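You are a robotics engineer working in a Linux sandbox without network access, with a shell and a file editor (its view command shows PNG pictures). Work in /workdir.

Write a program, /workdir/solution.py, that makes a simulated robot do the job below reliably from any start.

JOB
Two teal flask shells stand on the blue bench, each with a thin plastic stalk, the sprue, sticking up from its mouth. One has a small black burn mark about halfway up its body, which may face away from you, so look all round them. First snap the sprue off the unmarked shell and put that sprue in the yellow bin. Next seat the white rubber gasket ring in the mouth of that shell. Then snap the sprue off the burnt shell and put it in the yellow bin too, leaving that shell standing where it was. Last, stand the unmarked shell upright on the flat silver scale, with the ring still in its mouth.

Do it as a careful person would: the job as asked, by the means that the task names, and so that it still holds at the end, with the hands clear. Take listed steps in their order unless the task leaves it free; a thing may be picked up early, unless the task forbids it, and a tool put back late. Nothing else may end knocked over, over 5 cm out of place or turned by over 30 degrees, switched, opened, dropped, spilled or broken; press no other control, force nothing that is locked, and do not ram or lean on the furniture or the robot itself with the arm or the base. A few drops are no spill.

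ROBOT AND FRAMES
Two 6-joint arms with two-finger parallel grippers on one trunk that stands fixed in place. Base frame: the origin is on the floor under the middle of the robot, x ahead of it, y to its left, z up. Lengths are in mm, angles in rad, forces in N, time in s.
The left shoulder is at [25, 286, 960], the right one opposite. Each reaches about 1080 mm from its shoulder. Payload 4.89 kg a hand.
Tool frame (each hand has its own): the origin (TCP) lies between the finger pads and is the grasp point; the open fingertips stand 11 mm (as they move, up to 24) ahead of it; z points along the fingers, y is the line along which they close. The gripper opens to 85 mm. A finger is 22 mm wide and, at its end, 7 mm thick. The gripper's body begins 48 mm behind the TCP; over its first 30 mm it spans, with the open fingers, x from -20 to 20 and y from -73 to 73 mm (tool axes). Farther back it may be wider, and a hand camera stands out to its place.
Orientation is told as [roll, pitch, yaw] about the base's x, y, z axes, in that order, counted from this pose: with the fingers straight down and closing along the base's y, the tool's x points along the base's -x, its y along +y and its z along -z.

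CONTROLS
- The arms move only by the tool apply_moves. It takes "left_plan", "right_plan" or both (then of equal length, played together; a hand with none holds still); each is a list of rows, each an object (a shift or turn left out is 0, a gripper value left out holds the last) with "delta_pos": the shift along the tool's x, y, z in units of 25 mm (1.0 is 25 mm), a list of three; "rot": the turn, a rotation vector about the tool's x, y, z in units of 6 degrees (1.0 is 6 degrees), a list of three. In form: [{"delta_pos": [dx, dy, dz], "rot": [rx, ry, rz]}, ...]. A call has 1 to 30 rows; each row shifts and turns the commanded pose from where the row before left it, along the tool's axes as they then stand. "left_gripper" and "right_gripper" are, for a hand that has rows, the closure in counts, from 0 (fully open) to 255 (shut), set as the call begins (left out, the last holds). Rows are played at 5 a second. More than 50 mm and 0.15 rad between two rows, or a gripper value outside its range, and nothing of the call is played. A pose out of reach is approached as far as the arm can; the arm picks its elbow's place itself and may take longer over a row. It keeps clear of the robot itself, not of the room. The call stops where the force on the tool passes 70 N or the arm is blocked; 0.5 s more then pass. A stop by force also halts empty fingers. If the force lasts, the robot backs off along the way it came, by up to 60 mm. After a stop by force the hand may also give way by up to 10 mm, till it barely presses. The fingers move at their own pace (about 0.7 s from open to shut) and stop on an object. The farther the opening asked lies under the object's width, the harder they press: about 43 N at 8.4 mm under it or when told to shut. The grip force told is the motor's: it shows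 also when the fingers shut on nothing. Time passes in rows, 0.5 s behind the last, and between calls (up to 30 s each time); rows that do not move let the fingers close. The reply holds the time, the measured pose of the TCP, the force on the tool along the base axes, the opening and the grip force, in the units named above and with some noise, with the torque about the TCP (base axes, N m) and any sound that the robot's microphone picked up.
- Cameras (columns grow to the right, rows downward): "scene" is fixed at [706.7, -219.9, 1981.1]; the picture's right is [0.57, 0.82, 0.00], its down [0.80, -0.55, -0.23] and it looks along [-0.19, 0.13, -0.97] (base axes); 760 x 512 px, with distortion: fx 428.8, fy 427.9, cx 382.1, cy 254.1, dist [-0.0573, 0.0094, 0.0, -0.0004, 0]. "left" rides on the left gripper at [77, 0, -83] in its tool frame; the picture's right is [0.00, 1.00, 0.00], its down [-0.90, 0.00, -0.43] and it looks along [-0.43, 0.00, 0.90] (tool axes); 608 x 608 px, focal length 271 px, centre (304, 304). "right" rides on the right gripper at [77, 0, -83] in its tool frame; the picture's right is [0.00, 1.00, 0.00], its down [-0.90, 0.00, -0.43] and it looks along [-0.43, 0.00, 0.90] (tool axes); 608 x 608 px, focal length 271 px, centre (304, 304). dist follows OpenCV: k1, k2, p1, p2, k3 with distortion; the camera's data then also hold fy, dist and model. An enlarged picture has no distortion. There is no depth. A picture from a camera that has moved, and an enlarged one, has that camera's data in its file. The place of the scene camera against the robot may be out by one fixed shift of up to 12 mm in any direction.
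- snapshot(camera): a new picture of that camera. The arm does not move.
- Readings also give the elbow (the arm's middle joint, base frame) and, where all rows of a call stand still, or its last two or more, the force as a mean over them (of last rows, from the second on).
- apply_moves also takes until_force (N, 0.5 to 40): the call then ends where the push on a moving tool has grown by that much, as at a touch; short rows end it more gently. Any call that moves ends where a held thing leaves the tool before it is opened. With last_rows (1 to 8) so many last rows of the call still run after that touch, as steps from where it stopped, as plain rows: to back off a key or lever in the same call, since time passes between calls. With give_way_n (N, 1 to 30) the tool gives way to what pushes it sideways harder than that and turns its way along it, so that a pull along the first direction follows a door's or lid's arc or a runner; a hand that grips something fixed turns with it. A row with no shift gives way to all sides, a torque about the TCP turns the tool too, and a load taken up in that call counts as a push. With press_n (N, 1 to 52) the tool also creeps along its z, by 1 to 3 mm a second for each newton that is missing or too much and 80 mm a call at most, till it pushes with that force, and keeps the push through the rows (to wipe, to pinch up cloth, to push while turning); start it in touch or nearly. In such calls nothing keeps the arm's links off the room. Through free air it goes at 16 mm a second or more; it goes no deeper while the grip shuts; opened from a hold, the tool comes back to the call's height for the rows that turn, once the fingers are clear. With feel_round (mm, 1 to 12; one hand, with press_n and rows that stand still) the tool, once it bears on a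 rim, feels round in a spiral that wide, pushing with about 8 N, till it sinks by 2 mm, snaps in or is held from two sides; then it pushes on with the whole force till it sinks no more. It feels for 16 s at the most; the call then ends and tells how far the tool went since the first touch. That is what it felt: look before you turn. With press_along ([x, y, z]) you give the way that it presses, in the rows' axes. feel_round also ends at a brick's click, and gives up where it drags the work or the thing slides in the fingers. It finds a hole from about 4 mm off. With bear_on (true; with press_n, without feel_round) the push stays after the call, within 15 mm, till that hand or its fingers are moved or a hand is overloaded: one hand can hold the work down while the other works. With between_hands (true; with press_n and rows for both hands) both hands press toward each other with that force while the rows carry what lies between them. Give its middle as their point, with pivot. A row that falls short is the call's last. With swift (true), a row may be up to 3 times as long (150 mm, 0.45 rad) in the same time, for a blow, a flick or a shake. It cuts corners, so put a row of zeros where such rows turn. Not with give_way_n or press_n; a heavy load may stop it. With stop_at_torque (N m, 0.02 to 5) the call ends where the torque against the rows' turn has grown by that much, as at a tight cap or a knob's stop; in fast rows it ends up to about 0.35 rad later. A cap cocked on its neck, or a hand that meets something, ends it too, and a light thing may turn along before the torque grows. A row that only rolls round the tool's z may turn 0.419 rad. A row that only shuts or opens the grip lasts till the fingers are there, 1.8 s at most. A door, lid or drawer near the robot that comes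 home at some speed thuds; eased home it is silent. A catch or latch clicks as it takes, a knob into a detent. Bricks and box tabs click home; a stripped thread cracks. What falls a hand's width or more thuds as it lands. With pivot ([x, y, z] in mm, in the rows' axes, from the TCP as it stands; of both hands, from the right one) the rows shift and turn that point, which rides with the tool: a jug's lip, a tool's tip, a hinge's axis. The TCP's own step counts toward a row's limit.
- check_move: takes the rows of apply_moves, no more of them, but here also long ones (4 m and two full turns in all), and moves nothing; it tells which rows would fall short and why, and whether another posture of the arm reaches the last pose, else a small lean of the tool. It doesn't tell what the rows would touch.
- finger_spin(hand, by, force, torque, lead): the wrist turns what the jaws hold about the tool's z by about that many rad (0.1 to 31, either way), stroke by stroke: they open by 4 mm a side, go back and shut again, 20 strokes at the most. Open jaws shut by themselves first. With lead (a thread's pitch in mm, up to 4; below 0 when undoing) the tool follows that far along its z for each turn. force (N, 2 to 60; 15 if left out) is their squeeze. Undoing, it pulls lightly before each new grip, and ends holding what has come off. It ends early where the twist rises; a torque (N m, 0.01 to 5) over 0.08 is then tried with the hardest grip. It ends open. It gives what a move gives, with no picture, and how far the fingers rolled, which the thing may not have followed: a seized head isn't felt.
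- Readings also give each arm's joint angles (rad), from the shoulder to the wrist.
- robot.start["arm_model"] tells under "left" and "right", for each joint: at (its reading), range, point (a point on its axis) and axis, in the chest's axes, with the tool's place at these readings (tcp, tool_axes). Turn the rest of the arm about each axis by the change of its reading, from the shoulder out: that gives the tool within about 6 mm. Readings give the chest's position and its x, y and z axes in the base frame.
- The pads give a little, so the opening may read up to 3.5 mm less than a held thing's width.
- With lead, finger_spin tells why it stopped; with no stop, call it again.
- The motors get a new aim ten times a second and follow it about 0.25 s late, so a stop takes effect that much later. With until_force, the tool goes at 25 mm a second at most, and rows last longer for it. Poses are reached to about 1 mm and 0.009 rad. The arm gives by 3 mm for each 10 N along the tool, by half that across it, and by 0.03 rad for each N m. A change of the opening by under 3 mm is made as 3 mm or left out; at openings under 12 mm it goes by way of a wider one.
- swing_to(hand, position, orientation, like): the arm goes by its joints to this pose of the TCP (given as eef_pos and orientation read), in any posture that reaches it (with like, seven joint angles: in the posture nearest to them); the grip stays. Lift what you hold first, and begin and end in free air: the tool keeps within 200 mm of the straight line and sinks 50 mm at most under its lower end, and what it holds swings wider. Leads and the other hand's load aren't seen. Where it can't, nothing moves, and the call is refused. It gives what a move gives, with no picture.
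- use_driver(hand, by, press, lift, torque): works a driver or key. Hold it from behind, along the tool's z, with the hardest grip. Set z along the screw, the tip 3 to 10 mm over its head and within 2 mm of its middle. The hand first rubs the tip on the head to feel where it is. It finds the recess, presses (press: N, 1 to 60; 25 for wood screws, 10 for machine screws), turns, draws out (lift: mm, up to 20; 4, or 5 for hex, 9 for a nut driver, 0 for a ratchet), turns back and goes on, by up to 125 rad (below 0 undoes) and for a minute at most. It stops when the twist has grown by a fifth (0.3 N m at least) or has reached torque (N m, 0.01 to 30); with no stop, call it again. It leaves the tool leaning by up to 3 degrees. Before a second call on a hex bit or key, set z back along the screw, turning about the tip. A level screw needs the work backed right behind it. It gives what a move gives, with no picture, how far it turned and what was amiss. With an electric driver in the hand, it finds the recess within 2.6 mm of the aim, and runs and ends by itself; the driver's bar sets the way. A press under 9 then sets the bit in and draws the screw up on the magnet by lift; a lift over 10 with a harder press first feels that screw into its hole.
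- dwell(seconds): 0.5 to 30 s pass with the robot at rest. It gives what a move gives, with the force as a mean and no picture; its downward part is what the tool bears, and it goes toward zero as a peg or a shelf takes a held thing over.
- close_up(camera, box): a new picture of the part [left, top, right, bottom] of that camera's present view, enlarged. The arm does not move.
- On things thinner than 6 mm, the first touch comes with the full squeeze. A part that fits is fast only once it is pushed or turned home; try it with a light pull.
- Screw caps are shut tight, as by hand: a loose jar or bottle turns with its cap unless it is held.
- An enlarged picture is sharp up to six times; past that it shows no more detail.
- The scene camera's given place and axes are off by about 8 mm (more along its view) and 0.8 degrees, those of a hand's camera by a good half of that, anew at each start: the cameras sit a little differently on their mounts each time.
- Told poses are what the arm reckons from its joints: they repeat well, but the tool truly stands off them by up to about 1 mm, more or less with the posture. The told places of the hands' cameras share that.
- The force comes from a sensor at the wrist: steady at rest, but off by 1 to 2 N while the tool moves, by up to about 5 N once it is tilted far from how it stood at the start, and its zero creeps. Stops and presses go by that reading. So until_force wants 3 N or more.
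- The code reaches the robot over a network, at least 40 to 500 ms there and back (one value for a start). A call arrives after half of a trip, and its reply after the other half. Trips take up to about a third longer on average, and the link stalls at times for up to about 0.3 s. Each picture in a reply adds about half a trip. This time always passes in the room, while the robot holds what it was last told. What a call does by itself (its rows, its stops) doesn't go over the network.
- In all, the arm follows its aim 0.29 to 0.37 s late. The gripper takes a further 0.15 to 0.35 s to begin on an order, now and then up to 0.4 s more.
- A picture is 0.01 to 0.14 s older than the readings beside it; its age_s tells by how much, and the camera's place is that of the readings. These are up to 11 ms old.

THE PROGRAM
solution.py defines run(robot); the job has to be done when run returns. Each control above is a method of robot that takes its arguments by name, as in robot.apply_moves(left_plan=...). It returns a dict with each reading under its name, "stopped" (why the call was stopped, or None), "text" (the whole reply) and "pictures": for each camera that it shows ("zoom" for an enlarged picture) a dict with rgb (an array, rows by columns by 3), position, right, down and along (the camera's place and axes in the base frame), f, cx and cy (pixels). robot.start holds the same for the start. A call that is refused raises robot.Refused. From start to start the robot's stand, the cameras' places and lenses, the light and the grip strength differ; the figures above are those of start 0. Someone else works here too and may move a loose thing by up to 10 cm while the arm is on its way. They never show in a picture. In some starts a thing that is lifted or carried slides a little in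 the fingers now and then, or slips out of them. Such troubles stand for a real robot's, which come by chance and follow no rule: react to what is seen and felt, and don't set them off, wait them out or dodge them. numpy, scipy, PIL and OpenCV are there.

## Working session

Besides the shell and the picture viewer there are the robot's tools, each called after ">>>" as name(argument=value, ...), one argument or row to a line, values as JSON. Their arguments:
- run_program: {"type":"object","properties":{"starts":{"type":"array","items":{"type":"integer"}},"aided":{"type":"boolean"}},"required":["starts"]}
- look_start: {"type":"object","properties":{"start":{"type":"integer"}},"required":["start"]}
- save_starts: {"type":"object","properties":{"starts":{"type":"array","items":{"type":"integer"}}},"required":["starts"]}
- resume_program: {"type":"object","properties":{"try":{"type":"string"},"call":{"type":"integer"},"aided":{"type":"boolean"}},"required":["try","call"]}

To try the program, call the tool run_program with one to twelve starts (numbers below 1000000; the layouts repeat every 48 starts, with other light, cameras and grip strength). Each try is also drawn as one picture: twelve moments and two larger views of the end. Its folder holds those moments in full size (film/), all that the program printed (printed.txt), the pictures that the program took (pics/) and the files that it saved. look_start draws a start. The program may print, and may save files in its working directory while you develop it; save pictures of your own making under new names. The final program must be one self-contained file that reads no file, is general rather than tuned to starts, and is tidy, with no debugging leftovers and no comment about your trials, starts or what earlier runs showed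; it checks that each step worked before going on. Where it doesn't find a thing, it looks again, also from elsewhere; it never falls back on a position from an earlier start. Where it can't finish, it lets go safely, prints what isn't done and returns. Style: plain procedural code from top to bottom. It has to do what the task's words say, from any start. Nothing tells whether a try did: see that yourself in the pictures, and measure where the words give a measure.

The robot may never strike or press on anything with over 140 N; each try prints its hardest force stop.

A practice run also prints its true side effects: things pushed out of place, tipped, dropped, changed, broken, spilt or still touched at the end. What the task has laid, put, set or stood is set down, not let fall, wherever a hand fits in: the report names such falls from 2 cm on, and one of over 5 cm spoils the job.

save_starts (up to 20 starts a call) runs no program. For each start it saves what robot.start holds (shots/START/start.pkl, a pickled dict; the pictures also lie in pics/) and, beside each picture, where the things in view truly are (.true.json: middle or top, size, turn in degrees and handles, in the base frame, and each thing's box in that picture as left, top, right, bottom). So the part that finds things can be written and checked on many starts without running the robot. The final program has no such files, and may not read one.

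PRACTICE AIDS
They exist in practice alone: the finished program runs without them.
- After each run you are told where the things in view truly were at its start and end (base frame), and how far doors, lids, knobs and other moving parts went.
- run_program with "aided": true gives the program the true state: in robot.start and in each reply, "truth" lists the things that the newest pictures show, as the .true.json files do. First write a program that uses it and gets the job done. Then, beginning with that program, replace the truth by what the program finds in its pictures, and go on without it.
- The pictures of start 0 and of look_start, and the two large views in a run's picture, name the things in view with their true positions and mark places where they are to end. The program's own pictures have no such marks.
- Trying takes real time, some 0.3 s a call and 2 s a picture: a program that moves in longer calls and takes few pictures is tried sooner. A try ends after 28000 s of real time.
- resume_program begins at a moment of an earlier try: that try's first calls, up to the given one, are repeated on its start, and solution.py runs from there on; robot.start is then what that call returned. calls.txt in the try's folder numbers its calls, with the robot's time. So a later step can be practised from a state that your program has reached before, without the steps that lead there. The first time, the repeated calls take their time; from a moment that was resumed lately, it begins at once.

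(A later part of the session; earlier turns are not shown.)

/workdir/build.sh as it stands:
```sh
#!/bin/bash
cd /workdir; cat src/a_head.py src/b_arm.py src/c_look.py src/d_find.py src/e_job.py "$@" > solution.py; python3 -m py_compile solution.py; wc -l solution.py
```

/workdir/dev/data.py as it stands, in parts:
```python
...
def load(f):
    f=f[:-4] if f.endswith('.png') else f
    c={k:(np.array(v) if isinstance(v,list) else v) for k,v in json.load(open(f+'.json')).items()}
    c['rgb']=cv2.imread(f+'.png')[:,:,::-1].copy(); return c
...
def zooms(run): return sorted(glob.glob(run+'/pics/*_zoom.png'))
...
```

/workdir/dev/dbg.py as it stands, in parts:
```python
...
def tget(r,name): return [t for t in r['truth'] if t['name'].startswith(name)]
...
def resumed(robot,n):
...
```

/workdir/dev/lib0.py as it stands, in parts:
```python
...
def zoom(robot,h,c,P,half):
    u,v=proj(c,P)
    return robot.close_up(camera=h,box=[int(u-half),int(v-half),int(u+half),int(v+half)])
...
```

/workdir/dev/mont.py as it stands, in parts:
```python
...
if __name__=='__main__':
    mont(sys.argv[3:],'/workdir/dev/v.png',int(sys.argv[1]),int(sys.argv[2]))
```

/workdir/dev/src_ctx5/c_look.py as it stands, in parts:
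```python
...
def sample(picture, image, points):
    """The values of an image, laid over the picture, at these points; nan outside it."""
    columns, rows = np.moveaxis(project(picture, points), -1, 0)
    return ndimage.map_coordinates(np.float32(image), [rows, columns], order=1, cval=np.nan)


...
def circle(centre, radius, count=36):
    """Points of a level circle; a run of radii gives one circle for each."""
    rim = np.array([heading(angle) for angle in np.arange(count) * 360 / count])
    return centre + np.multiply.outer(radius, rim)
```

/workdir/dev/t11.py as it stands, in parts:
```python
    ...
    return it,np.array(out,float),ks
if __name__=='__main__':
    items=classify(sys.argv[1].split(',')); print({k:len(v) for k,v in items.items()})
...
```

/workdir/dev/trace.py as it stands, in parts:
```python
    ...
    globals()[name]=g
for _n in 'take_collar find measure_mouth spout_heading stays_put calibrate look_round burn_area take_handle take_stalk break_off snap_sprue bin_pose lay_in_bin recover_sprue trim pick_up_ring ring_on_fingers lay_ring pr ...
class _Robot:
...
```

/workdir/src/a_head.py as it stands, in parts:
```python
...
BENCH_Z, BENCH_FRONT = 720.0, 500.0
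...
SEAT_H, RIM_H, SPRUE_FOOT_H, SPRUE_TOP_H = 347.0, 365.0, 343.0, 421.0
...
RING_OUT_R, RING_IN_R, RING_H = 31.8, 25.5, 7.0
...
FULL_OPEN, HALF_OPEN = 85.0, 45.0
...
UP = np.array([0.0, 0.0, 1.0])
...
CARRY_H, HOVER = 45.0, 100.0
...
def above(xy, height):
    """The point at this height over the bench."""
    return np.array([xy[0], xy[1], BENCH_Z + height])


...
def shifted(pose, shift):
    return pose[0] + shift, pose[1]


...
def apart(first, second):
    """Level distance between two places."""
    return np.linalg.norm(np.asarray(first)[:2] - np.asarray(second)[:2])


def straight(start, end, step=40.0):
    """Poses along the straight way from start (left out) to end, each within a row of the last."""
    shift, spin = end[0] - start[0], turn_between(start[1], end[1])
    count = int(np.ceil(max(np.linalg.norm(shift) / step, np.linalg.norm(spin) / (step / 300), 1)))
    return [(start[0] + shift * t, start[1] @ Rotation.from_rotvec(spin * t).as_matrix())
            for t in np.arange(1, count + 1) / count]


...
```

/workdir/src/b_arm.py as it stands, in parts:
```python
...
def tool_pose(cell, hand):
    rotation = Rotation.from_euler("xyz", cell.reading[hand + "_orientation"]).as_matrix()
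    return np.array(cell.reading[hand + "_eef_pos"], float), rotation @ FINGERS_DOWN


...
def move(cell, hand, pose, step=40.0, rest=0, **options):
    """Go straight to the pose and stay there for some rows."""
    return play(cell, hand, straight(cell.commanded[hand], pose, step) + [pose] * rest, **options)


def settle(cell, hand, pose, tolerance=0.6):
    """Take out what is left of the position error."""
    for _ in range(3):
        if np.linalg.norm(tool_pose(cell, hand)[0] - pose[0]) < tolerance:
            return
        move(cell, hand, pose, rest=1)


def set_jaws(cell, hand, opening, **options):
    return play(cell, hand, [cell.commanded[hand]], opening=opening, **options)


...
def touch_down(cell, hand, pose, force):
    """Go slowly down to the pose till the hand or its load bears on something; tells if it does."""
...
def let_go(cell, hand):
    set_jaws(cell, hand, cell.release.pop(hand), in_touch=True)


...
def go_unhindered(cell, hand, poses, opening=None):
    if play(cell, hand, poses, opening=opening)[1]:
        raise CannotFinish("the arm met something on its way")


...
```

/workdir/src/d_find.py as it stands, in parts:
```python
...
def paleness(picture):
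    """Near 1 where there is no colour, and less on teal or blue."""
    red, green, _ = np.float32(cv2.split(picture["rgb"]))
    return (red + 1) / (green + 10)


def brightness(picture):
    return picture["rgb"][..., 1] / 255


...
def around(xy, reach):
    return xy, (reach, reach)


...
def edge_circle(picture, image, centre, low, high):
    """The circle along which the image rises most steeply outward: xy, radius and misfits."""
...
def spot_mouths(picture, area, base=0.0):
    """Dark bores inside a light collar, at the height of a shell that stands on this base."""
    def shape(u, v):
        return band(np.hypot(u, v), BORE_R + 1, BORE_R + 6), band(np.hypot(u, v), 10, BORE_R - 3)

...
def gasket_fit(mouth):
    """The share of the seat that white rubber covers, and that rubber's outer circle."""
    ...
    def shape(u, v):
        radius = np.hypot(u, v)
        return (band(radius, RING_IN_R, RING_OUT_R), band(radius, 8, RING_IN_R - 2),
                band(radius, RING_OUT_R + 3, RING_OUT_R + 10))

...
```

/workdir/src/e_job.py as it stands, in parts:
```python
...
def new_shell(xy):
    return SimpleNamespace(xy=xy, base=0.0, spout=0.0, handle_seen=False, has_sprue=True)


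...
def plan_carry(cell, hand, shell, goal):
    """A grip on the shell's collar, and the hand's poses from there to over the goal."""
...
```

```bash
cd /workdir; cat dev/dbg.py; cat dev/e26.py; ls shots/63 2>/dev/null; ls shots | tr '\n' ' '
```

```text
def show(cell,h,tag=''):
    S=cell.reading
    print(f'{tag:10s}',h[0],'t',S['t'],S[h+'_eef_pos'],S[h+'_orientation'],'F',S[h+'_ft_force'],'T',S[h+'_wrist_torque'],'w',S[h+'_gripper_width'],S[h+'_grip_force'],
      [l[:60] for l in S['text'].split('\n') if not l.startswith(('left_','right_','left joints','right joints','chest','t:'))] or '')
def tr(r,names=('untri','sprue','gasket r')):
    print('   ',[(t['name'][:5],t.get('centre'),t.get('yaw'),t.get('tilt'),t.get('corners') if t['name'].startswith('gasket r') else t.get('foot_top_z')) for t in r.get('truth',[]) if t['name'].startswith(names)])
def tget(r,name): return [t for t in r['truth'] if t['name'].startswith(name)]
def zoomat(cell,h,c,P,half):
    d=np.array(P,float)-c['position'];z=d@c['along']
    u,v=c['cx']+c['f']*(d@c['right'])/z,c['cy']+c['f']*(d@c['down'])/z
    return cell.robot.close_up(camera=h,box=[int(u-half),int(v-half),int(u+half),int(v+half)])
def which_start(st):
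    import pickle,glob
    for f in glob.glob('/workdir/shots/*/start.pkl'):
        s=pickle.load(open(f,'rb'))
        if np.allclose(s['left_eef_pos']+s['right_eef_pos'],list(st['left_eef_pos'])+list(st['right_eef_pos']),atol=.8): return int(f.split('/')[-2])
def brief(cell,tag,f0):
    S=cell.reading
    print(f'{tag:9s}',S['left_eef_pos'],S['left_orientation'],'F',np.round(np.array(S['left_ft_force'])-f0[0],1).tolist(),'T',np.round(np.array(S['left_wrist_torque'])-f0[1],2).tolist(),'w',S['left_gripper_width'],'POP' if 'pop' in S['text'] else '')
def resumed(robot,n):
    import pickle
    s=pickle.load(open(f'/workdir/shots/{n}/start.pkl','rb'))
    r=robot.dwell(seconds=0.5); r=dict(r); r['arm_model']=s['arm_model']
    for k in ('chest position','chest axes'): r.setdefault(k,s[k])
    r['pictures']=s['pictures']
    cell=new_cell(SimpleNamespace(start=r))
    class P:
        start=r
        def __getattr__(self,n): return getattr(robot,n)
    cell.robot=P()
    return cell
def ringz(r):
    t=tget(r,'gasket r'); print('      ring',t and (t[0]['centre'],[c[2] for c in t[0]['corners']],t[0]['top_z']),[x['top'] for x in tget(r,'shell')])
def _body(robot):
    import re
    cell=resumed(robot,N); _CELL[0]=cell; h='left'
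    L=open(f'/workdir/runs/{RUN}/log.txt').read().split('\n')
    m=[re.search(r'xy=\[(.*?), (.*?)\] radius=([\d.]+)',l) for l in L[:8] if 'measure_mouth(left' in l]
    a,b=[np.array(x.groups(),float) for x in m]
    cell.camera_error[h]=np.r_[(a[:2]-b[:2])/2,208*(1-54/(a[2]+b[2]))]@attitude(-90)
    A=new_shell((a[:2]+b[:2])/2); A.spout=90; A.has_sprue=False; A.handle_seen=True; cell.shells=[A]; cell.parked={'right'}
    cell.ring_place=A.xy+[65,200]
    try: seat_gasket(cell,A); print('seated')
    except CannotFinish as e: print(e)
_run=_body
0 1 10 101 11 12 13 14 15 16 17 18 19 2 20 21 22 23 24 25 26 27 28 29 3 30 31 314159 32 33 34 35 36 37 38 39 4 40 41 42 43 44 45 46 47 48 49 5 5003 6 7 777 8 9 90210 999983 
```

>>> save_starts(
  starts=[63],
)

```text
shots/63: start.pkl, pics/000_scene.true.json, pics/000_right.true.json, pics/000_left.true.json
```

```bash
cd /workdir; cp -r src dev/src_ctx6; cat > dev/e27.py <<'EOF'

def _body(robot):
    cell=resumed(robot,63); _CELL[0]=cell; h='right'
    A=new_shell(np.array([586.9,149.9])); A.spout=89.5; A.has_sprue=False; A.handle_seen=True
    B=new_shell(np.array([586.4,-350.6])); B.spout=89.5; B.has_sprue=False
    cell.shells=[A,B]; cell.parked={'left'}
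    cell.bin=SimpleNamespace(xy=np.array([580.5,-101.3]),yaw=90.0)
    def look(tag):
        p=tool_pose(cell,h)
        r=cell.robot.close_up(camera=h,box=[154,250,454,550])
        t=tget(r,'gasket r'); s=[x for x in tget(r,'shell') if abs(x['top'][1]-p[0][1])<100]
        print(tag,np.round(p[0],1),cell.reading[h+'_gripper_width'],cell.reading[h+'_ft_force'],'ring',t and (t[0]['centre'],t[0].get('top_z'),t[0].get('tilt')),[(x['top'],x.get('tilt')) for x in s])
    look('start')
    goal=np.array([837.3,-240.0])
    grip,way,angle=plan_carry(cell,h,A,goal)
    if not cell.reading[h+'_gripper_width']<80:
        move(cell,h,grip,step=15,until_force=6); settle(cell,h,grip)
        for o in (80,76,72,66,0): set_jaws(cell,h,o,in_touch=True); look(f'jaw{o}')
    cell.release[h]=FULL_OPEN
    if tool_pose(cell,h)[0][0]<700:
        poses=[cell.commanded[h]]
        for pose in way: poses+=straight(poses[-1],pose,20)
        go_unhindered(cell,h,poses[1:]); settle(cell,h,way[-1]); look('carried')
        touch_down(cell,h,shifted(way[-1],(18-CARRY_H-10)*UP),4); look('down')
    let_go(cell,h); look('open')
    move(cell,h,shifted(cell.commanded[h],60*UP),step=15); look('up')
_run=_body
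EOF
./build.sh dev/dbg.py dev/trace.py dev/e27.py
```

```text
1436 solution.py
```

>>> resume_program(
  try="054_start63",
  call=305,
  aided=true,
)

```text
start 63: the program ran to its end; ended at 575 s after 6 calls; force stops 0; side effects: none; picture: runs/056_start63/film.png
truly, at the start (base frame, mm): untrimmed flask shell middle [585.0, 126.0, 903.0], turned -90.0 degrees; sprue middle [585.0, 150.0, 1102.0], turned -90.0 degrees; sample bin middle [580.0, -100.0, 782.0], turned 0.0 degrees; gasket ring middle [650.0, 350.0, 723.0]; shell top [585.0, 150.0, 1067.0], turned -90.0 degrees; flask shell with a black burn mark middle [585.0, -374.0, 903.0], turned -90.0 degrees; sprue middle [585.0, -350.0, 1102.0], turned -90.0 degrees; bench scale middle [840.0, -240.0, 729.0], turned -90.0 degrees
truly, at the end (base frame, mm): untrimmed flask shell middle [835.0, -256.0, 921.0], turned -95.0 degrees; sprue middle [550.0, -123.0, 727.0], turned 177.0 degrees; sample bin middle [580.0, -100.0, 782.0], turned 0.0 degrees; gasket ring middle [837.0, -232.0, 1091.0]; shell top [837.0, -232.0, 1085.0], turned -95.0 degrees; flask shell with a black burn mark middle [586.0, -374.0, 903.0], turned -90.0 degrees; sprue middle [555.0, -95.0, 734.0], turned 130.0 degrees; bench scale middle [840.0, -240.0, 729.0], turned -90.0 degrees; air valve of the foil press middle [1053.0, -160.0, 1087.0], turned to 0.0 degrees (shut 90.0, open 0.0); stop button of the foil press middle [938.0, -70.0, 785.0], slid to -0.0 (shut 0.0, open 6.0); bench scale tare button middle [754.0, -295.0, 739.0], slid to -0.0 (shut 0.0, open 2.0); stamp button of the foil press middle [938.0, -5.0, 785.0], slid to -0.0 (shut 0.0, open 6.0)
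truly, parts that move: power switch of the foil press turns from 0 (shut) to 90 (open) degrees: 90 at the start, 90 to 90 on the way, 90 at the end; air valve of the foil press turns from 90 (shut) to 0 (open) degrees: 0 at the start, 0 to 0 on the way, 0 at the end; bench scale tare button slides from 0 (shut) to 2 (open) mm: -0 at the start, -0 to -0 on the way, -0 at the end; stamp button of the foil press slides from 0 (shut) to 6 (open) mm: -0 at the start, -0 to -0 on the way, -0 at the end; dwell switch of the foil press turns from 0 (shut) to 90 (open) degrees: 0 at the start, 0 to 0 on the way, 0 at the end; stop button of the foil press slides from 0 (shut) to 6 (open) mm: -0 at the start, -0 to -0 on the way, -0 at the end; heat switch of the foil press turns from 0 (shut) to 90 (open) degrees: 90 at the start, 90 to 90 on the way, 90 at the end
start [ 836.7 -239.8 1095.7] 73.9 [0.4, 1.4, 2.1] ring ([837.0, -242.0, 1092.0], 1103.0, None) [([837.0, -242.0, 1087.0], None)]
open [ 836.7 -239.9 1095.7] 85.1 [0.3, 0.8, -0.5] ring ([837.0, -232.0, 1091.0], 1100.0, None) [([837.0, -232.0, 1085.0], None)]
up [ 836.8 -240.3 1154.4] 85.1 [1.0, 0.8, -0.9] ring ([837.0, -232.0, 1091.0], 1100.0, None) [([837.0, -232.0, 1085.0], None)]
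t 575.0 {'snap_sprue': 0, 'pick_up_ring': 0, 'take_ring': 0, 'press_ring': 0, 'carry_shell': 0, 'look_round': 0, 'find_bin': 0, 'find': 0}
```

>>> resume_program(
  try="054_start63",
  call=298,
  aided=true,
)

```text
start 63: the program ran to its end; ended at 576 s after 16 calls; force stops 0; side effects: none; picture: runs/057_start63/film.png
truly, at the start (base frame, mm): untrimmed flask shell middle [585.0, 126.0, 903.0], turned -90.0 degrees; sprue middle [585.0, 150.0, 1102.0], turned -90.0 degrees; sample bin middle [580.0, -100.0, 782.0], turned 0.0 degrees; gasket ring middle [650.0, 350.0, 723.0]; shell top [585.0, 150.0, 1067.0], turned -90.0 degrees; flask shell with a black burn mark middle [585.0, -374.0, 903.0], turned -90.0 degrees; sprue middle [585.0, -350.0, 1102.0], turned -90.0 degrees; bench scale middle [840.0, -240.0, 729.0], turned -90.0 degrees
truly, at the end (base frame, mm): untrimmed flask shell middle [834.0, -258.0, 921.0], turned -94.0 degrees; sprue middle [550.0, -123.0, 727.0], turned 177.0 degrees; sample bin middle [580.0, -100.0, 782.0], turned 0.0 degrees; gasket ring middle [836.0, -234.0, 1090.0]; shell top [836.0, -233.0, 1085.0], turned -94.0 degrees; flask shell with a black burn mark middle [586.0, -374.0, 903.0], turned -90.0 degrees; sprue middle [555.0, -95.0, 734.0], turned 130.0 degrees; bench scale middle [840.0, -240.0, 729.0], turned -90.0 degrees; air valve of the foil press middle [1053.0, -160.0, 1087.0], turned to 0.0 degrees (shut 90.0, open 0.0); stop button of the foil press middle [938.0, -70.0, 785.0], slid to -0.0 (shut 0.0, open 6.0); bench scale tare button middle [754.0, -295.0, 739.0], slid to -0.0 (shut 0.0, open 2.0); stamp button of the foil press middle [938.0, -5.0, 785.0], slid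 to -0.0 (shut 0.0, open 6.0)
truly, parts that move: power switch of the foil press turns from 0 (shut) to 90 (open) degrees: 90 at the start, 90 to 90 on the way, 90 at the end; air valve of the foil press turns from 90 (shut) to 0 (open) degrees: 0 at the start, 0 to 0 on the way, 0 at the end; bench scale tare button slides from 0 (shut) to 2 (open) mm: -0 at the start, -0 to -0 on the way, -0 at the end; stamp button of the foil press slides from 0 (shut) to 6 (open) mm: -0 at the start, -0 to -0 on the way, -0 at the end; dwell switch of the foil press turns from 0 (shut) to 90 (open) degrees: 0 at the start, 0 to 0 on the way, 0 at the end; stop button of the foil press slides from 0 (shut) to 6 (open) mm: -0 at the start, -0 to -0 on the way, -0 at the end; heat switch of the foil press turns from 0 (shut) to 90 (open) degrees: 90 at the start, 90 to 90 on the way, 90 at the end
start [ 586.7  150.4 1073.5] 74.2 [0.1, 0.4, 2.6] ring ([587.0, 150.0, 1073.0], 1083.0, None) [([587.0, 150.0, 1067.0], None)]
carried [ 837.1 -240.2 1118.4] 73.9 [0.2, 0.6, -3.0] ring ([837.0, -241.0, 1115.0], 1125.0, None) [([837.0, -242.0, 1109.0], None)]
down [ 836.6 -239.6 1095.2] 73.9 [0.8, 1.5, 2.6] ring ([836.0, -241.0, 1091.0], 1102.0, None) [([836.0, -241.0, 1086.0], None)]
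open [ 836.8 -239.8 1095.2] 85.1 [0.3, 0.8, 0.0] ring ([836.0, -234.0, 1090.0], 1100.0, None) [([836.0, -233.0, 1085.0], None)]
up [ 836.7 -239.8 1154. ] 85.1 [-0.9, 0.6, -0.9] ring ([836.0, -234.0, 1090.0], 1100.0, None) [([836.0, -233.0, 1085.0], None)]
t 576.3 {'snap_sprue': 0, 'pick_up_ring': 0, 'take_ring': 0, 'press_ring': 0, 'carry_shell': 0, 'look_round': 0, 'find_bin': 0, 'find': 0}
```

>>> resume_program(
  try="054_start63",
  call=292,
  aided=true,
)

```text
start 63: the program ran to its end; ended at 576 s after 26 calls; force stops 0; side effects: none; picture: runs/058_start63/film.png
truly, at the start (base frame, mm): untrimmed flask shell middle [585.0, 126.0, 903.0], turned -90.0 degrees; sprue middle [585.0, 150.0, 1102.0], turned -90.0 degrees; sample bin middle [580.0, -100.0, 782.0], turned 0.0 degrees; gasket ring middle [650.0, 350.0, 723.0]; shell top [585.0, 150.0, 1067.0], turned -90.0 degrees; flask shell with a black burn mark middle [585.0, -374.0, 903.0], turned -90.0 degrees; sprue middle [585.0, -350.0, 1102.0], turned -90.0 degrees; bench scale middle [840.0, -240.0, 729.0], turned -90.0 degrees
truly, at the end (base frame, mm): untrimmed flask shell middle [838.0, -255.0, 921.0], turned -94.0 degrees; sprue middle [550.0, -123.0, 727.0], turned 177.0 degrees; sample bin middle [580.0, -100.0, 782.0], turned 0.0 degrees; gasket ring middle [840.0, -231.0, 1091.0]; shell top [840.0, -231.0, 1085.0], turned -94.0 degrees; flask shell with a black burn mark middle [586.0, -374.0, 903.0], turned -90.0 degrees; sprue middle [555.0, -95.0, 734.0], turned 130.0 degrees; bench scale middle [840.0, -240.0, 729.0], turned -90.0 degrees; air valve of the foil press middle [1053.0, -160.0, 1087.0], turned to 0.0 degrees (shut 90.0, open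 0.0); stop button of the foil press middle [938.0, -70.0, 785.0], slid to -0.0 (shut 0.0, open 6.0); bench scale tare button middle [754.0, -295.0, 739.0], slid to -0.0 (shut 0.0, open 2.0); stamp button of the foil press middle [938.0, -5.0, 785.0], slid to -0.0 (shut 0.0, open 6.0)
truly, parts that move: power switch of the foil press turns from 0 (shut) to 90 (open) degrees: 90 at the start, 90 to 90 on the way, 90 at the end; air valve of the foil press turns from 90 (shut) to 0 (open) degrees: 0 at the start, 0 to 0 on the way, 0 at the end; bench scale tare button slides from 0 (shut) to 2 (open) mm: -0 at the start, -0 to -0 on the way, -0 at the end; stamp button of the foil press slides from 0 (shut) to 6 (open) mm: -0 at the start, -0 to -0 on the way, -0 at the end; dwell switch of the foil press turns from 0 (shut) to 90 (open) degrees: 0 at the start, 0 to 0 on the way, 0 at the end; stop button of the foil press slides from 0 (shut) to 6 (open) mm: -0 at the start, -0 to -0 on the way, -0 at the end; heat switch of the foil press turns from 0 (shut) to 90 (open) degrees: 90 at the start, 90 to 90 on the way, 90 at the end
start [ 587.   150.3 1133.6] 85.1 [-0.2, 0.0, 0.0] ring ([587.0, 150.0, 1070.0], 1074.0, None) [([587.0, 150.0, 1067.0], None)]
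jaw80 [ 586.8  149.6 1073.3] 80.3 [-0.5, 0.6, -0.6] ring ([587.0, 150.0, 1070.0], 1074.0, None) [([587.0, 150.0, 1067.0], None)]
jaw76 [ 586.8  149.6 1073.3] 76.5 [-0.2, 0.1, -0.6] ring ([587.0, 150.0, 1070.0], 1074.0, None) [([587.0, 150.0, 1067.0], None)]
jaw72 [ 586.7  149.5 1073.6] 75.2 [0.7, 0.2, 0.5] ring ([587.0, 150.0, 1070.0], 1074.0, None) [([587.0, 150.0, 1067.0], None)]
jaw66 [ 586.5  149.6 1073.8] 74.2 [-0.1, 0.8, 0.4] ring ([587.0, 150.0, 1073.0], 1085.0, None) [([587.0, 150.0, 1067.0], None)]
jaw0 [ 586.6  149.5 1073.8] 74.2 [-0.3, 0.9, 0.3] ring ([587.0, 150.0, 1073.0], 1085.0, None) [([587.0, 150.0, 1067.0], None)]
carried [ 837.  -239.9 1118. ] 73.9 [0.3, 0.8, -2.8] ring ([837.0, -240.0, 1114.0], 1126.0, None) [([837.0, -240.0, 1109.0], None)]
down [ 837.1 -239.6 1095.5] 73.9 [-0.2, 0.8, 2.6] ring ([837.0, -240.0, 1092.0], 1104.0, None) [([837.0, -240.0, 1086.0], None)]
open [ 837.2 -239.8 1095.5] 85.1 [-0.1, 0.0, -0.1] ring ([840.0, -231.0, 1091.0], 1100.0, None) [([840.0, -231.0, 1085.0], None)]
up [ 836.5 -239.8 1154.2] 85.1 [-0.8, 0.8, -0.1] ring ([840.0, -231.0, 1091.0], 1100.0, None) [([840.0, -231.0, 1085.0], None)]
t 575.6 {'snap_sprue': 0, 'pick_up_ring': 0, 'take_ring': 0, 'press_ring': 0, 'carry_shell': 0, 'look_round': 0, 'find_bin': 0, 'find': 0}
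```

```bash
cd /workdir; cat > dev/e28.py <<'EOF'

def _body(robot):
    cell=resumed(robot,63); _CELL[0]=cell; h='right'
    A=new_shell(np.array([586.9,149.9])); A.spout=89.5; A.has_sprue=False; A.handle_seen=True
    B=new_shell(np.array([586.4,-350.6])); B.spout=89.5; B.has_sprue=False
    cell.shells=[A,B]; cell.parked={'left'}
    cell.bin=SimpleNamespace(xy=np.array([580.5,-101.3]),yaw=90.0)
    def look():
        r=cell.robot.close_up(camera=h,box=[254,300,354,400])
        t=tget(r,'gasket r'); s=[x for x in tget(r,'shell')]
        return t[0]['top_z']
    goal=np.array([837.3,-240.0])
    grip,way,angle=plan_carry(cell,h,A,goal)
    move(cell,h,grip,step=15,until_force=6); settle(cell,h,grip)
    for seq in SEQS:
        out=[]
        for o in seq:
            set_jaws(cell,h,o,in_touch=True); out.append((o,cell.reading[h+'_gripper_width'],cell.reading[h+'_grip_force']))
        z=look(); print(out,z)
        if z>1077: break
        set_jaws(cell,h,85,in_touch=True)
_run=_body
SEQS=[(80,76,72,69),(80,76,72,69),(80,76,73,70,67,64),(80,76,73,70,67,64),(80,76,72,69,66,0),(80,76,72,69,66,0),(80,76,72,0),(80,76,72,0),(80,76,72,66,0),(80,76,72,66,0),(0,),(0,)]
EOF
./build.sh dev/dbg.py dev/trace.py dev/e28.py
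```

```text
1432 solution.py
```

>>> resume_program(
  try="054_start63",
  call=292,
  aided=true,
)

```text
start 63: the program ran to its end; ended at 609 s after 51 calls; force stops 0; side effects: shell is still touched; picture: runs/059_start63/film.png
truly, at the start (base frame, mm): untrimmed flask shell middle [585.0, 126.0, 903.0], turned -90.0 degrees; sprue middle [585.0, 150.0, 1102.0], turned -90.0 degrees; sample bin middle [580.0, -100.0, 782.0], turned 0.0 degrees; gasket ring middle [650.0, 350.0, 723.0]; shell top [585.0, 150.0, 1067.0], turned -90.0 degrees; flask shell with a black burn mark middle [585.0, -374.0, 903.0], turned -90.0 degrees; sprue middle [585.0, -350.0, 1102.0], turned -90.0 degrees; bench scale middle [840.0, -240.0, 729.0], turned -90.0 degrees
truly, at the end (base frame, mm): untrimmed flask shell middle [587.0, 126.0, 903.0], turned -89.0 degrees; sprue middle [550.0, -123.0, 727.0], turned 177.0 degrees; sample bin middle [580.0, -100.0, 782.0], turned 0.0 degrees; gasket ring middle [587.0, 150.0, 1072.0]; shell top [587.0, 150.0, 1067.0], turned -89.0 degrees; flask shell with a black burn mark middle [586.0, -374.0, 903.0], turned -90.0 degrees; sprue middle [555.0, -95.0, 734.0], turned 130.0 degrees; bench scale middle [840.0, -240.0, 729.0], turned -90.0 degrees; gasket tray middle [815.0, 120.0, 731.0], turned -90.0 degrees
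[(80, 80.3, 0.1), (76, 76.5, 0.1), (72, 75.2, 15.1), (69, 74.9, 22.1)] 1074.0
[(80, 80.3, 0.0), (76, 76.5, 0.2), (72, 75.2, 14.1), (69, 74.9, 21.9)] 1074.0
[(80, 80.3, 0.0), (76, 76.5, 0.0), (73, 75.5, 12.1), (70, 74.9, 19.5), (67, 74.2, 33.2), (64, 74.2, 33.8)] 1074.0
[(80, 80.0, 0.0), (76, 76.5, 0.9), (73, 75.5, 11.2), (70, 75.2, 19.0), (67, 74.2, 33.6), (64, 74.2, 33.3)] 1074.0
[(80, 80.0, 0.1), (76, 76.5, 0.6), (72, 75.2, 14.7), (69, 74.9, 22.1), (66, 74.2, 33.7), (0, 74.2, 33.6)] 1074.0
[(80, 80.0, 0.1), (76, 76.5, 1.2), (72, 75.2, 14.4), (69, 74.9, 22.5), (66, 74.2, 33.9), (0, 74.2, 33.6)] 1074.0
[(80, 80.0, 0.1), (76, 76.5, 0.2), (72, 75.2, 14.4), (0, 74.2, 33.0)] 1081.0
t 608.5 {'snap_sprue': 0, 'pick_up_ring': 0, 'take_ring': 0, 'press_ring': 0, 'carry_shell': 0, 'look_round': 0, 'find_bin': 0, 'find': 0}
```

```bash
cd /workdir; cat dev/data.py; sed -n 1,60p dev/t18.py; ls runs/058_start63/pics runs/059_start63/pics | head -60
```

```text
import pickle,glob,json,cv2,numpy as np,time,sys
for f in ('a_head','b_arm','c_look','d_find'): exec(open(f'/workdir/src/{f}.py').read())
np.set_printoptions(suppress=True,precision=2,linewidth=200)
def load(f):
    f=f[:-4] if f.endswith('.png') else f
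    c={k:(np.array(v) if isinstance(v,list) else v) for k,v in json.load(open(f+'.json')).items()}
    c['rgb']=cv2.imread(f+'.png')[:,:,::-1].copy(); return c
def layout(n):
    n%=48
    for c in ('scene','left','right'):
        for t in json.load(open(f'/workdir/shots/{n}/pics/000_{c}.true.json'))['things']:
            if t['name']=='sample bin': b=np.array(t['centre'][:2]); return SimpleNamespace(bin=b,A=b+[5,250],B=b+[5,-250],ring=b+[70,450],scale=b+[260,-140],tray=b+[235,220])
STARTS=sorted(int(f.split('/')[-1]) for f in glob.glob('/workdir/shots/*'))
def start(n): return pickle.load(open(f'/workdir/shots/{n}/start.pkl','rb'))
def zooms(run): return sorted(glob.glob(run+'/pics/*_zoom.png'))
def num(run): return int(run.split('start')[-1])
def perturb(p,rng,hard=1.0):
    im=np.float32(p['rgb']); k1=1+hard*rng.uniform(-0.1,0.25); k2=1+hard*rng.uniform(-0.22,0.08); cast=1+hard*rng.uniform(-0.04,0.04,3)
    im=np.minimum(im*k1,255)*k2*cast
    if rng.random()<0.3*hard: im=cv2.GaussianBlur(im,(0,0),0.8)
    im+=rng.normal(0,hard*rng.uniform(0,4),im.shape)
    return {**p,'rgb':np.uint8(np.clip(im,0,255)),'k':(round(k1,2),round(k2,2),cast.round(2).tolist())}
exec(open('/workdir/dev/data.py').read())
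for n in STARTS:
    g=spot_shells(list(start(n)['pictures'].values()),BENCH_AREA)
    if len(g)>2: print(n,[(x.xy.round().tolist(),round(float(x.score),2)) for x in g])
runs/058_start63/pics:
334_right.json
334_right.png
336_zoom.json
336_zoom.png
339_zoom.json
339_zoom.png
341_zoom.json
341_zoom.png
343_zoom.json
343_zoom.png
345_zoom.json
345_zoom.png
347_zoom.json
347_zoom.png
351_zoom.json
351_zoom.png
357_zoom.json
357_zoom.png
359_zoom.json
359_zoom.png
361_zoom.json
361_zoom.png

runs/059_start63/pics:
335_right.json
335_right.png
342_zoom.json
342_zoom.png
348_zoom.json
348_zoom.png
356_zoom.json
356_zoom.png
365_zoom.json
365_zoom.png
373_zoom.json
373_zoom.png
381_zoom.json
381_zoom.png
388_zoom.json
388_zoom.png
```

```bash
cd /workdir; head -20 dev/seated.txt | cut -c1-200; wc -l dev/seated.txt; cat > dev/t19.py <<'EOF'
exec(open('/workdir/dev/data.py').read())
import re
def mouth_from(zoom,base):
    # centre guess: ray through the picture's middle
    h,w=zoom['rgb'].shape[:2]
    d=zoom['along']+zoom['right']*(w/2-zoom['cx'])/zoom['f']+zoom['down']*(h/2-zoom['cy'])/zoom['f']
    z=BENCH_Z+base+SEAT_H; xy=(zoom['position']+d*(z-zoom['position'][2])/d[2])[:2]
    f=spot_mouths(zoom,around(xy,25),base)
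    if f: xy=f[0].xy
    seat=above(xy,base+SEAT_H)
    dark = np.nanpercentile(sample(zoom, brightness(zoom), circle(seat, np.arange(2.0, 21.0))), 30) + 0.25
    xy, _, _ = edge_circle(zoom, np.minimum(brightness(zoom), dark), seat, 16, 38)
    xy, radius, mis = edge_circle(zoom, brightness(zoom), above(xy, base + SEAT_H), 21, 30)
    return SimpleNamespace(xy=xy, radius=radius, dark=dark, zoom=zoom, seat=above(xy, base + SEAT_H),mis=mis)
if __name__=='__main__':
    rows=[]
    for d in sorted(glob.glob('/workdir/runs/05[24]_*')):
        zs=zooms(d); m=mouth_from(load(zs[-1]),18)
        top=m.seat+RING_H*UP; pale=paleness(m.zoom)
        xy,r,mis=edge_circle(m.zoom,-pale,top,26,37)
        off=np.linalg.norm(m.zoom['position'][:2]-m.xy)
        s=ndimage.median_filter(mis,5,mode='wrap')
        print(d[-11:],f'off {off:4.1f} rin {m.radius:.2f} rout {r:.2f} outer mis',np.percentile(np.abs(mis),[80,90,95]),f'max {s.max():.2f} min {s.min():.2f}','inner',np.percentile(np.abs(m.mis),[80,90]))
        pts=circle(above(xy,18+SEAT_H+RING_H),np.arange(22,42,0.25),720)
        im=np.dstack([np.nan_to_num(sample(m.zoom,m.zoom['rgb'][...,c],pts)) for c in (2,1,0)]).astype(np.uint8)
        im=np.ascontiguousarray(im); cv2.putText(im,d[-7:],(0,12),0,0.45,(0,0,255)); rows.append(im)
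    n=len(rows)//2
    cv2.imwrite('/workdir/dev/v.png',np.hstack([np.vstack(rows[:n]),np.vstack(rows[n:])]))
EOF
python3 dev/t19.py
```

```text
030_start20 rin=26.56 cov=1.00 rout=31.98 mis=0.84 off=0.4 False
030_start20 rin=25.47 cov=0.88 rout=30.50 mis=0.25 off=0.2 True
030_start20 rin=25.42 cov=1.00 rout=30.53 mis=0.16 off=0.3 True
030_start20 rin=25.43 cov=1.00 rout=30.48 mis=0.17 off=0.1 True
030_start22 rin=25.68 cov=1.00 rout=31.72 mis=1.12 off=0.7 False
030_start22 rin=25.73 cov=1.00 rout=30.69 mis=0.26 off=0.1 True
030_start22 rin=25.85 cov=1.00 rout=30.76 mis=0.23 off=0.2 True
030_start22 rin=25.57 cov=1.00 rout=30.98 mis=0.57 off=0.2 True
030_start24 rin=27.08 cov=1.00 rout=32.73 mis=0.43 off=0.4 False
030_start24 rin=25.68 cov=1.00 rout=30.80 mis=0.16 off=0.0 True
030_start24 rin=25.59 cov=1.00 rout=30.74 mis=0.15 off=0.3 True
030_start24 rin=25.68 cov=1.00 rout=30.74 mis=0.14 off=0.1 True
030_start26 rin=27.69 cov=1.00 rout=33.33 mis=0.08 off=0.3 False
030_start26 rin=26.01 cov=1.00 rout=30.89 mis=0.23 off=0.1 True
030_start26 rin=25.91 cov=1.00 rout=30.79 mis=0.22 off=0.1 True
030_start26 rin=25.88 cov=1.00 rout=30.71 mis=0.22 off=0.2 True
030_start27 rin=26.50 cov=1.00 rout=32.16 mis=0.26 off=0.5 False
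030_start27 rin=25.64 cov=1.00 rout=30.63 mis=0.30 off=0.2 True
030_start27 rin=25.67 cov=1.00 rout=30.63 mis=0.18 off=0.4 True
030_start27 rin=25.49 cov=1.00 rout=30.55 mis=0.49 off=0.4 True
76 dev/seated.txt
052_start43 off  6.6 rin 25.46 rout 30.58 outer mis [0.22 0.25 0.26] max 0.27 min -0.25 inner [0.06 0.07]
052_start46 off  5.9 rin 27.46 rout 33.06 outer mis [0.42 0.51 0.67] max 0.48 min -1.03 inner [0.39 0.79]
052_start49 off  5.1 rin 25.27 rout 30.29 outer mis [0.17 0.19 0.2 ] max 0.20 min -0.20 inner [0.09 0.91]
052_start50 off  2.1 rin 26.03 rout 31.28 outer mis [0.16 0.21 0.23] max 0.22 min -0.22 inner [0.07 0.07]
052_start51 off  1.5 rin 25.23 rout 29.82 outer mis [0.31 0.49 0.56] max 0.62 min -0.30 inner [0.11 0.13]
052_start52 off  5.3 rin 24.30 rout 29.20 outer mis [0.15 0.17 0.18] max 0.19 min -0.15 inner [0.09 0.1 ]
052_start53 off  4.5 rin 25.96 rout 31.24 outer mis [0.16 0.2  0.26] max 0.28 min -0.18 inner [0.12 0.21]
052_start54 off  4.9 rin 24.98 rout 30.47 outer mis [0.43 0.55 0.62] max 0.58 min -0.50 inner [0.41 0.52]
054_start55 off 10.6 rin 26.14 rout 31.39 outer mis [0.14 0.19 0.23] max 0.23 min -0.13 inner [0.07 0.1 ]
054_start56 off  2.6 rin 26.29 rout 31.37 outer mis [0.16 0.23 0.24] max 0.34 min -0.16 inner [0.1  0.15]
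054_start57 off  3.9 rin 23.87 rout 28.68 outer mis [0.32 0.37 0.44] max 0.34 min -0.45 inner [0.21 0.36]
054_start58 off  3.8 rin 25.50 rout 30.85 outer mis [0.38 0.48 0.54] max 0.51 min -0.57 inner [0.22 0.29]
054_start59 off  4.9 rin 25.68 rout 31.03 outer mis [0.1  0.13 0.16] max 0.12 min -0.16 inner [0.08 0.09]
054_start60 off  0.7 rin 26.04 rout 31.16 outer mis [0.18 0.2  0.24] max 0.19 min -0.20 inner [0.16 0.23]
054_start61 off  7.0 rin 25.92 rout 31.13 outer mis [0.24 0.29 0.35] max 0.26 min -0.48 inner [0.25 0.59]
054_start62 off  5.1 rin 25.49 rout 30.42 outer mis [0.27 0.31 0.35] max 0.30 min -0.37 inner [0.19 1.07]
054_start63 off 10.7 rin 26.58 rout 32.12 outer mis [0.38 0.91 1.27] max 1.38 min -0.38 inner [0.5  1.01]
054_start64 off  2.1 rin 27.08 rout 32.19 outer mis [0.34 0.42 0.51] max 0.34 min -0.47 inner [0.12 0.18]
054_start65 off  7.9 rin 25.68 rout 31.07 outer mis [0.28 0.38 0.39] max 0.38 min -0.38 inner [0.31 1.08]
054_start66 off  2.6 rin 26.01 rout 31.18 outer mis [0.19 0.23 0.28] max 0.29 min -0.17 inner [0.08 0.09]
```

View /workdir/dev/v.png

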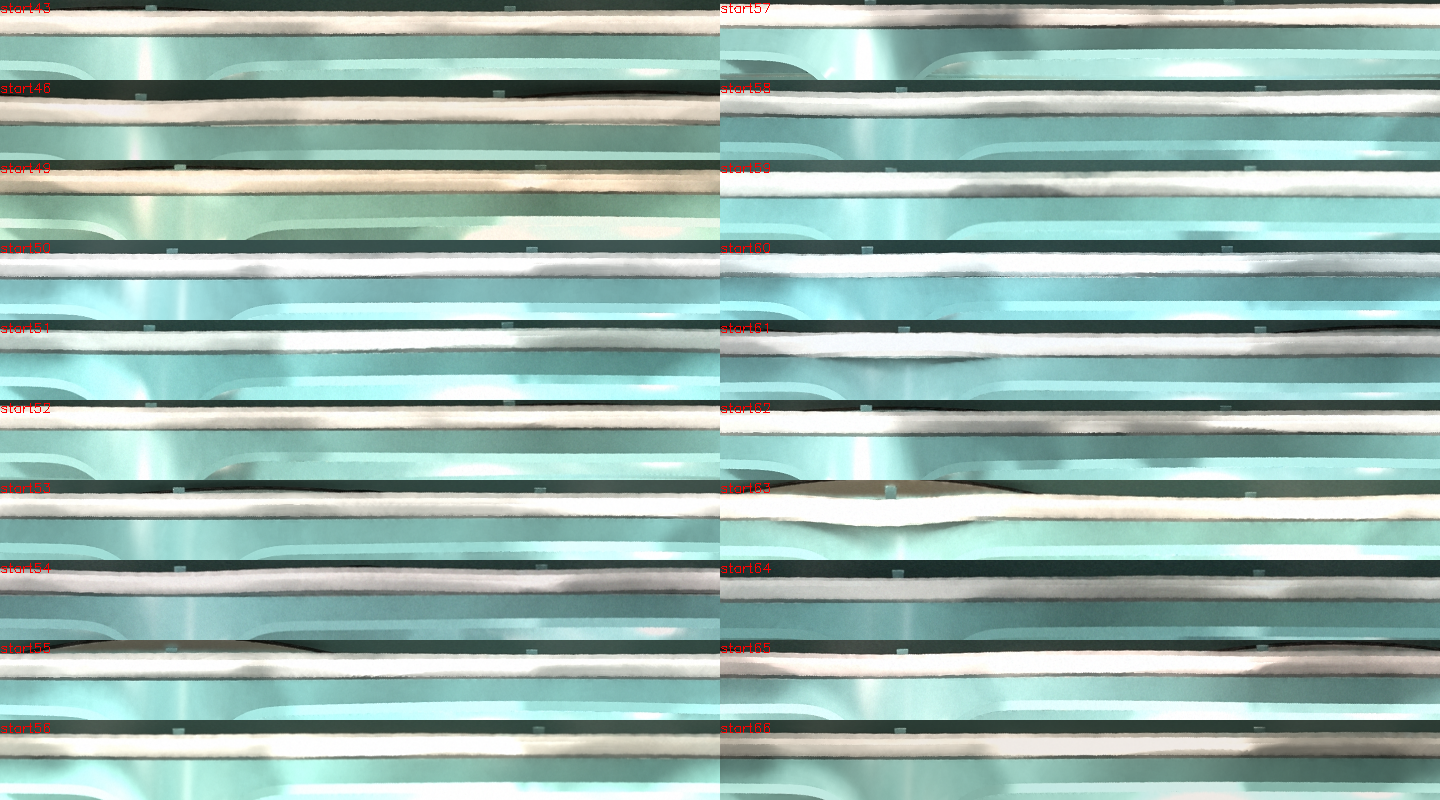

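```bash
cd /workdir; cat > dev/t20.py <<'EOF'
__name__='x'
exec(open('/workdir/dev/t19.py').read())
out=[]
for d in sorted(glob.glob('/workdir/runs/0[345]*_start*')):
    try: L=open(d+'/log.txt').read()
    except: continue
    if 'is_seated' not in L: continue
    for f in zooms(d):
        z=load(f)
        base=None
        for b in (0,18):
            if abs(z['position'][2]-(720+555+b))<6: base=b
        if base is None or abs(z['along'][2])<0.5: continue
        h,w=z['rgb'].shape[:2]
        if z['f']/max(h,w)<1.2: continue
        try: m=mouth_from(z,base)
        except Exception as e: continue
        g=gasket_fit(m)
        if g.cover>0.8 and g.misfit<0.9 and apart(g.xy,m.xy)<1:
            top=m.seat+RING_H*UP
            xy,r,mis=edge_circle(m.zoom,-paleness(m.zoom),top,26,37)
            s=ndimage.median_filter(mis,7,mode='wrap')
            out.append((s.max(),np.percentile(np.abs(mis),95),g.misfit,r/m.radius,f[13:],base))
out.sort(reverse=True)
print(len(out))
for o in out[:28]: print('%.2f %.2f %.2f %.3f %s %d'%o)
pickle.dump(out,open('/workdir/dev/res_seat.pkl','wb'))
EOF
python3 dev/t20.py; sed -i 's/^SEQS=.*/SEQS=[(80,76,74,72,70,68,66,0),(80,77,75,73,71,69,67,65,0),(80,76,72,69,66,0),(79,76,73,70,67,0),(80,76,72,69,66,0),(79,76,73,70,67,0),(80,77,74,71,68,65,0),(80,77,74,71,68,65,0)]/' dev/e28.py; ./build.sh dev/dbg.py dev/trace.py dev/e28.py
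```

```text
175
1.70 1.66 0.77 1.212 /050_start39/pics/142_zoom.png 0
1.37 1.27 0.38 1.208 /054_start63/pics/352_zoom.png 18
1.20 1.15 0.40 1.225 /054_start66/pics/143_zoom.png 0
1.09 1.10 0.58 1.235 /052_start49/pics/142_zoom.png 0
1.02 1.90 0.48 1.243 /050_start42/pics/141_zoom.png 0
1.00 1.00 0.80 1.219 /030_start20/pics/137_zoom.png 0
0.97 1.66 0.56 1.238 /051_start47/pics/141_zoom.png 0
0.92 0.92 0.60 1.233 /054_start57/pics/142_zoom.png 0
0.87 0.82 0.46 1.242 /054_start64/pics/139_zoom.png 0
0.82 0.88 0.58 1.238 /054_start59/pics/140_zoom.png 0
0.81 0.80 0.54 1.228 /030_start29/pics/192_zoom.png 0
0.80 0.69 0.24 1.232 /051_start44/pics/146_zoom.png 0
0.78 0.89 0.67 1.236 /050_start40/pics/141_zoom.png 0
0.74 2.32 0.73 1.231 /054_start55/pics/149_zoom.png 0
0.67 0.69 0.46 1.198 /030_start27/pics/227_zoom.png 18
0.62 0.67 0.60 1.226 /052_start53/pics/142_zoom.png 0
0.61 0.48 0.28 1.195 /052_start46/pics/273_zoom.png 18
0.59 0.56 0.44 1.209 /030_start24/pics/132_zoom.png 0
0.56 0.56 0.31 1.182 /052_start51/pics/255_zoom.png 18
0.54 0.62 0.43 1.219 /052_start54/pics/251_zoom.png 18
0.53 0.50 0.25 1.188 /030_start31/pics/212_zoom.png 0
0.53 0.47 0.28 1.232 /030_start27/pics/128_zoom.png 0
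0.50 0.50 0.42 1.218 /046_start34/pics/140_zoom.png 0
0.49 0.53 0.41 1.219 /049_start34/pics/141_zoom.png 0
0.48 0.52 0.43 1.219 /036_start34/pics/138_zoom.png 0
0.48 0.48 0.28 1.200 /054_start62/pics/169_zoom.png 0
0.48 0.67 0.42 1.204 /052_start46/pics/298_zoom.png 18
0.47 0.57 0.43 1.218 /046_start34/pics/145_zoom.png 0
1432 solution.py
```

>>> resume_program(
  try="054_start63",
  call=292,
  aided=true,
)

```text
start 63: the program ran to its end; ended at 633 s after 73 calls; force stops 0; side effects: none; picture: runs/060_start63/film.png
truly, at the start (base frame, mm): untrimmed flask shell middle [585.0, 126.0, 903.0], turned -90.0 degrees; sprue middle [585.0, 150.0, 1102.0], turned -90.0 degrees; sample bin middle [580.0, -100.0, 782.0], turned 0.0 degrees; gasket ring middle [650.0, 350.0, 723.0]; shell top [585.0, 150.0, 1067.0], turned -90.0 degrees; flask shell with a black burn mark middle [585.0, -374.0, 903.0], turned -90.0 degrees; sprue middle [585.0, -350.0, 1102.0], turned -90.0 degrees; bench scale middle [840.0, -240.0, 729.0], turned -90.0 degrees
truly, at the end (base frame, mm): untrimmed flask shell middle [587.0, 127.0, 903.0], turned -90.0 degrees; sprue middle [550.0, -123.0, 727.0], turned 177.0 degrees; sample bin middle [580.0, -100.0, 782.0], turned 0.0 degrees; gasket ring middle [587.0, 151.0, 1071.0]; shell top [587.0, 151.0, 1067.0], turned -90.0 degrees; flask shell with a black burn mark middle [586.0, -374.0, 903.0], turned -90.0 degrees; sprue middle [555.0, -95.0, 734.0], turned 130.0 degrees; bench scale middle [840.0, -240.0, 729.0], turned -90.0 degrees; gasket tray middle [815.0, 120.0, 731.0], turned -90.0 degrees
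[(80, 80.3, 0.1), (76, 76.5, 0.0), (74, 75.5, 7.3), (72, 75.2, 15.7), (70, 74.9, 20.5), (68, 74.2, 33.3), (66, 74.2, 33.3), (0, 74.2, 33.4)] 1074.0
[(80, 80.0, 0.0), (77, 76.8, 0.0), (75, 76.8, 0.1), (73, 75.5, 11.0), (71, 74.9, 19.3), (69, 74.9, 22.2), (67, 74.2, 33.7), (65, 74.2, 33.5), (0, 74.2, 32.9)] 1074.0
[(80, 80.0, 0.1), (76, 76.5, 0.1), (72, 75.2, 14.1), (69, 74.9, 26.6), (66, 74.2, 33.9), (0, 74.2, 34.2)] 1074.0
[(79, 78.7, 0.0), (76, 76.5, 0.9), (73, 75.5, 10.7), (70, 74.9, 19.2), (67, 74.2, 33.4), (0, 74.2, 33.1)] 1074.0
[(80, 80.0, 0.0), (76, 76.5, 1.1), (72, 75.2, 14.3), (69, 74.9, 21.1), (66, 74.2, 33.6), (0, 74.2, 33.5)] 1074.0
[(79, 78.7, 0.0), (76, 76.5, 1.0), (73, 75.5, 10.9), (70, 75.2, 19.1), (67, 74.2, 33.2), (0, 74.2, 33.5)] 1074.0
[(80, 80.0, 0.1), (77, 77.1, 0.0), (74, 76.2, 5.8), (71, 75.2, 17.6), (68, 74.2, 33.4), (65, 74.2, 32.9), (0, 74.2, 33.3)] 1074.0
[(80, 80.0, 0.0), (77, 77.1, 0.4), (74, 76.2, 5.7), (71, 75.2, 17.8), (68, 74.2, 33.2), (65, 74.2, 33.2), (0, 74.2, 32.9)] 1074.0
t 632.5 {'snap_sprue': 0, 'pick_up_ring': 0, 'take_ring': 0, 'press_ring': 0, 'carry_shell': 0, 'look_round': 0, 'find_bin': 0, 'find': 0}
```

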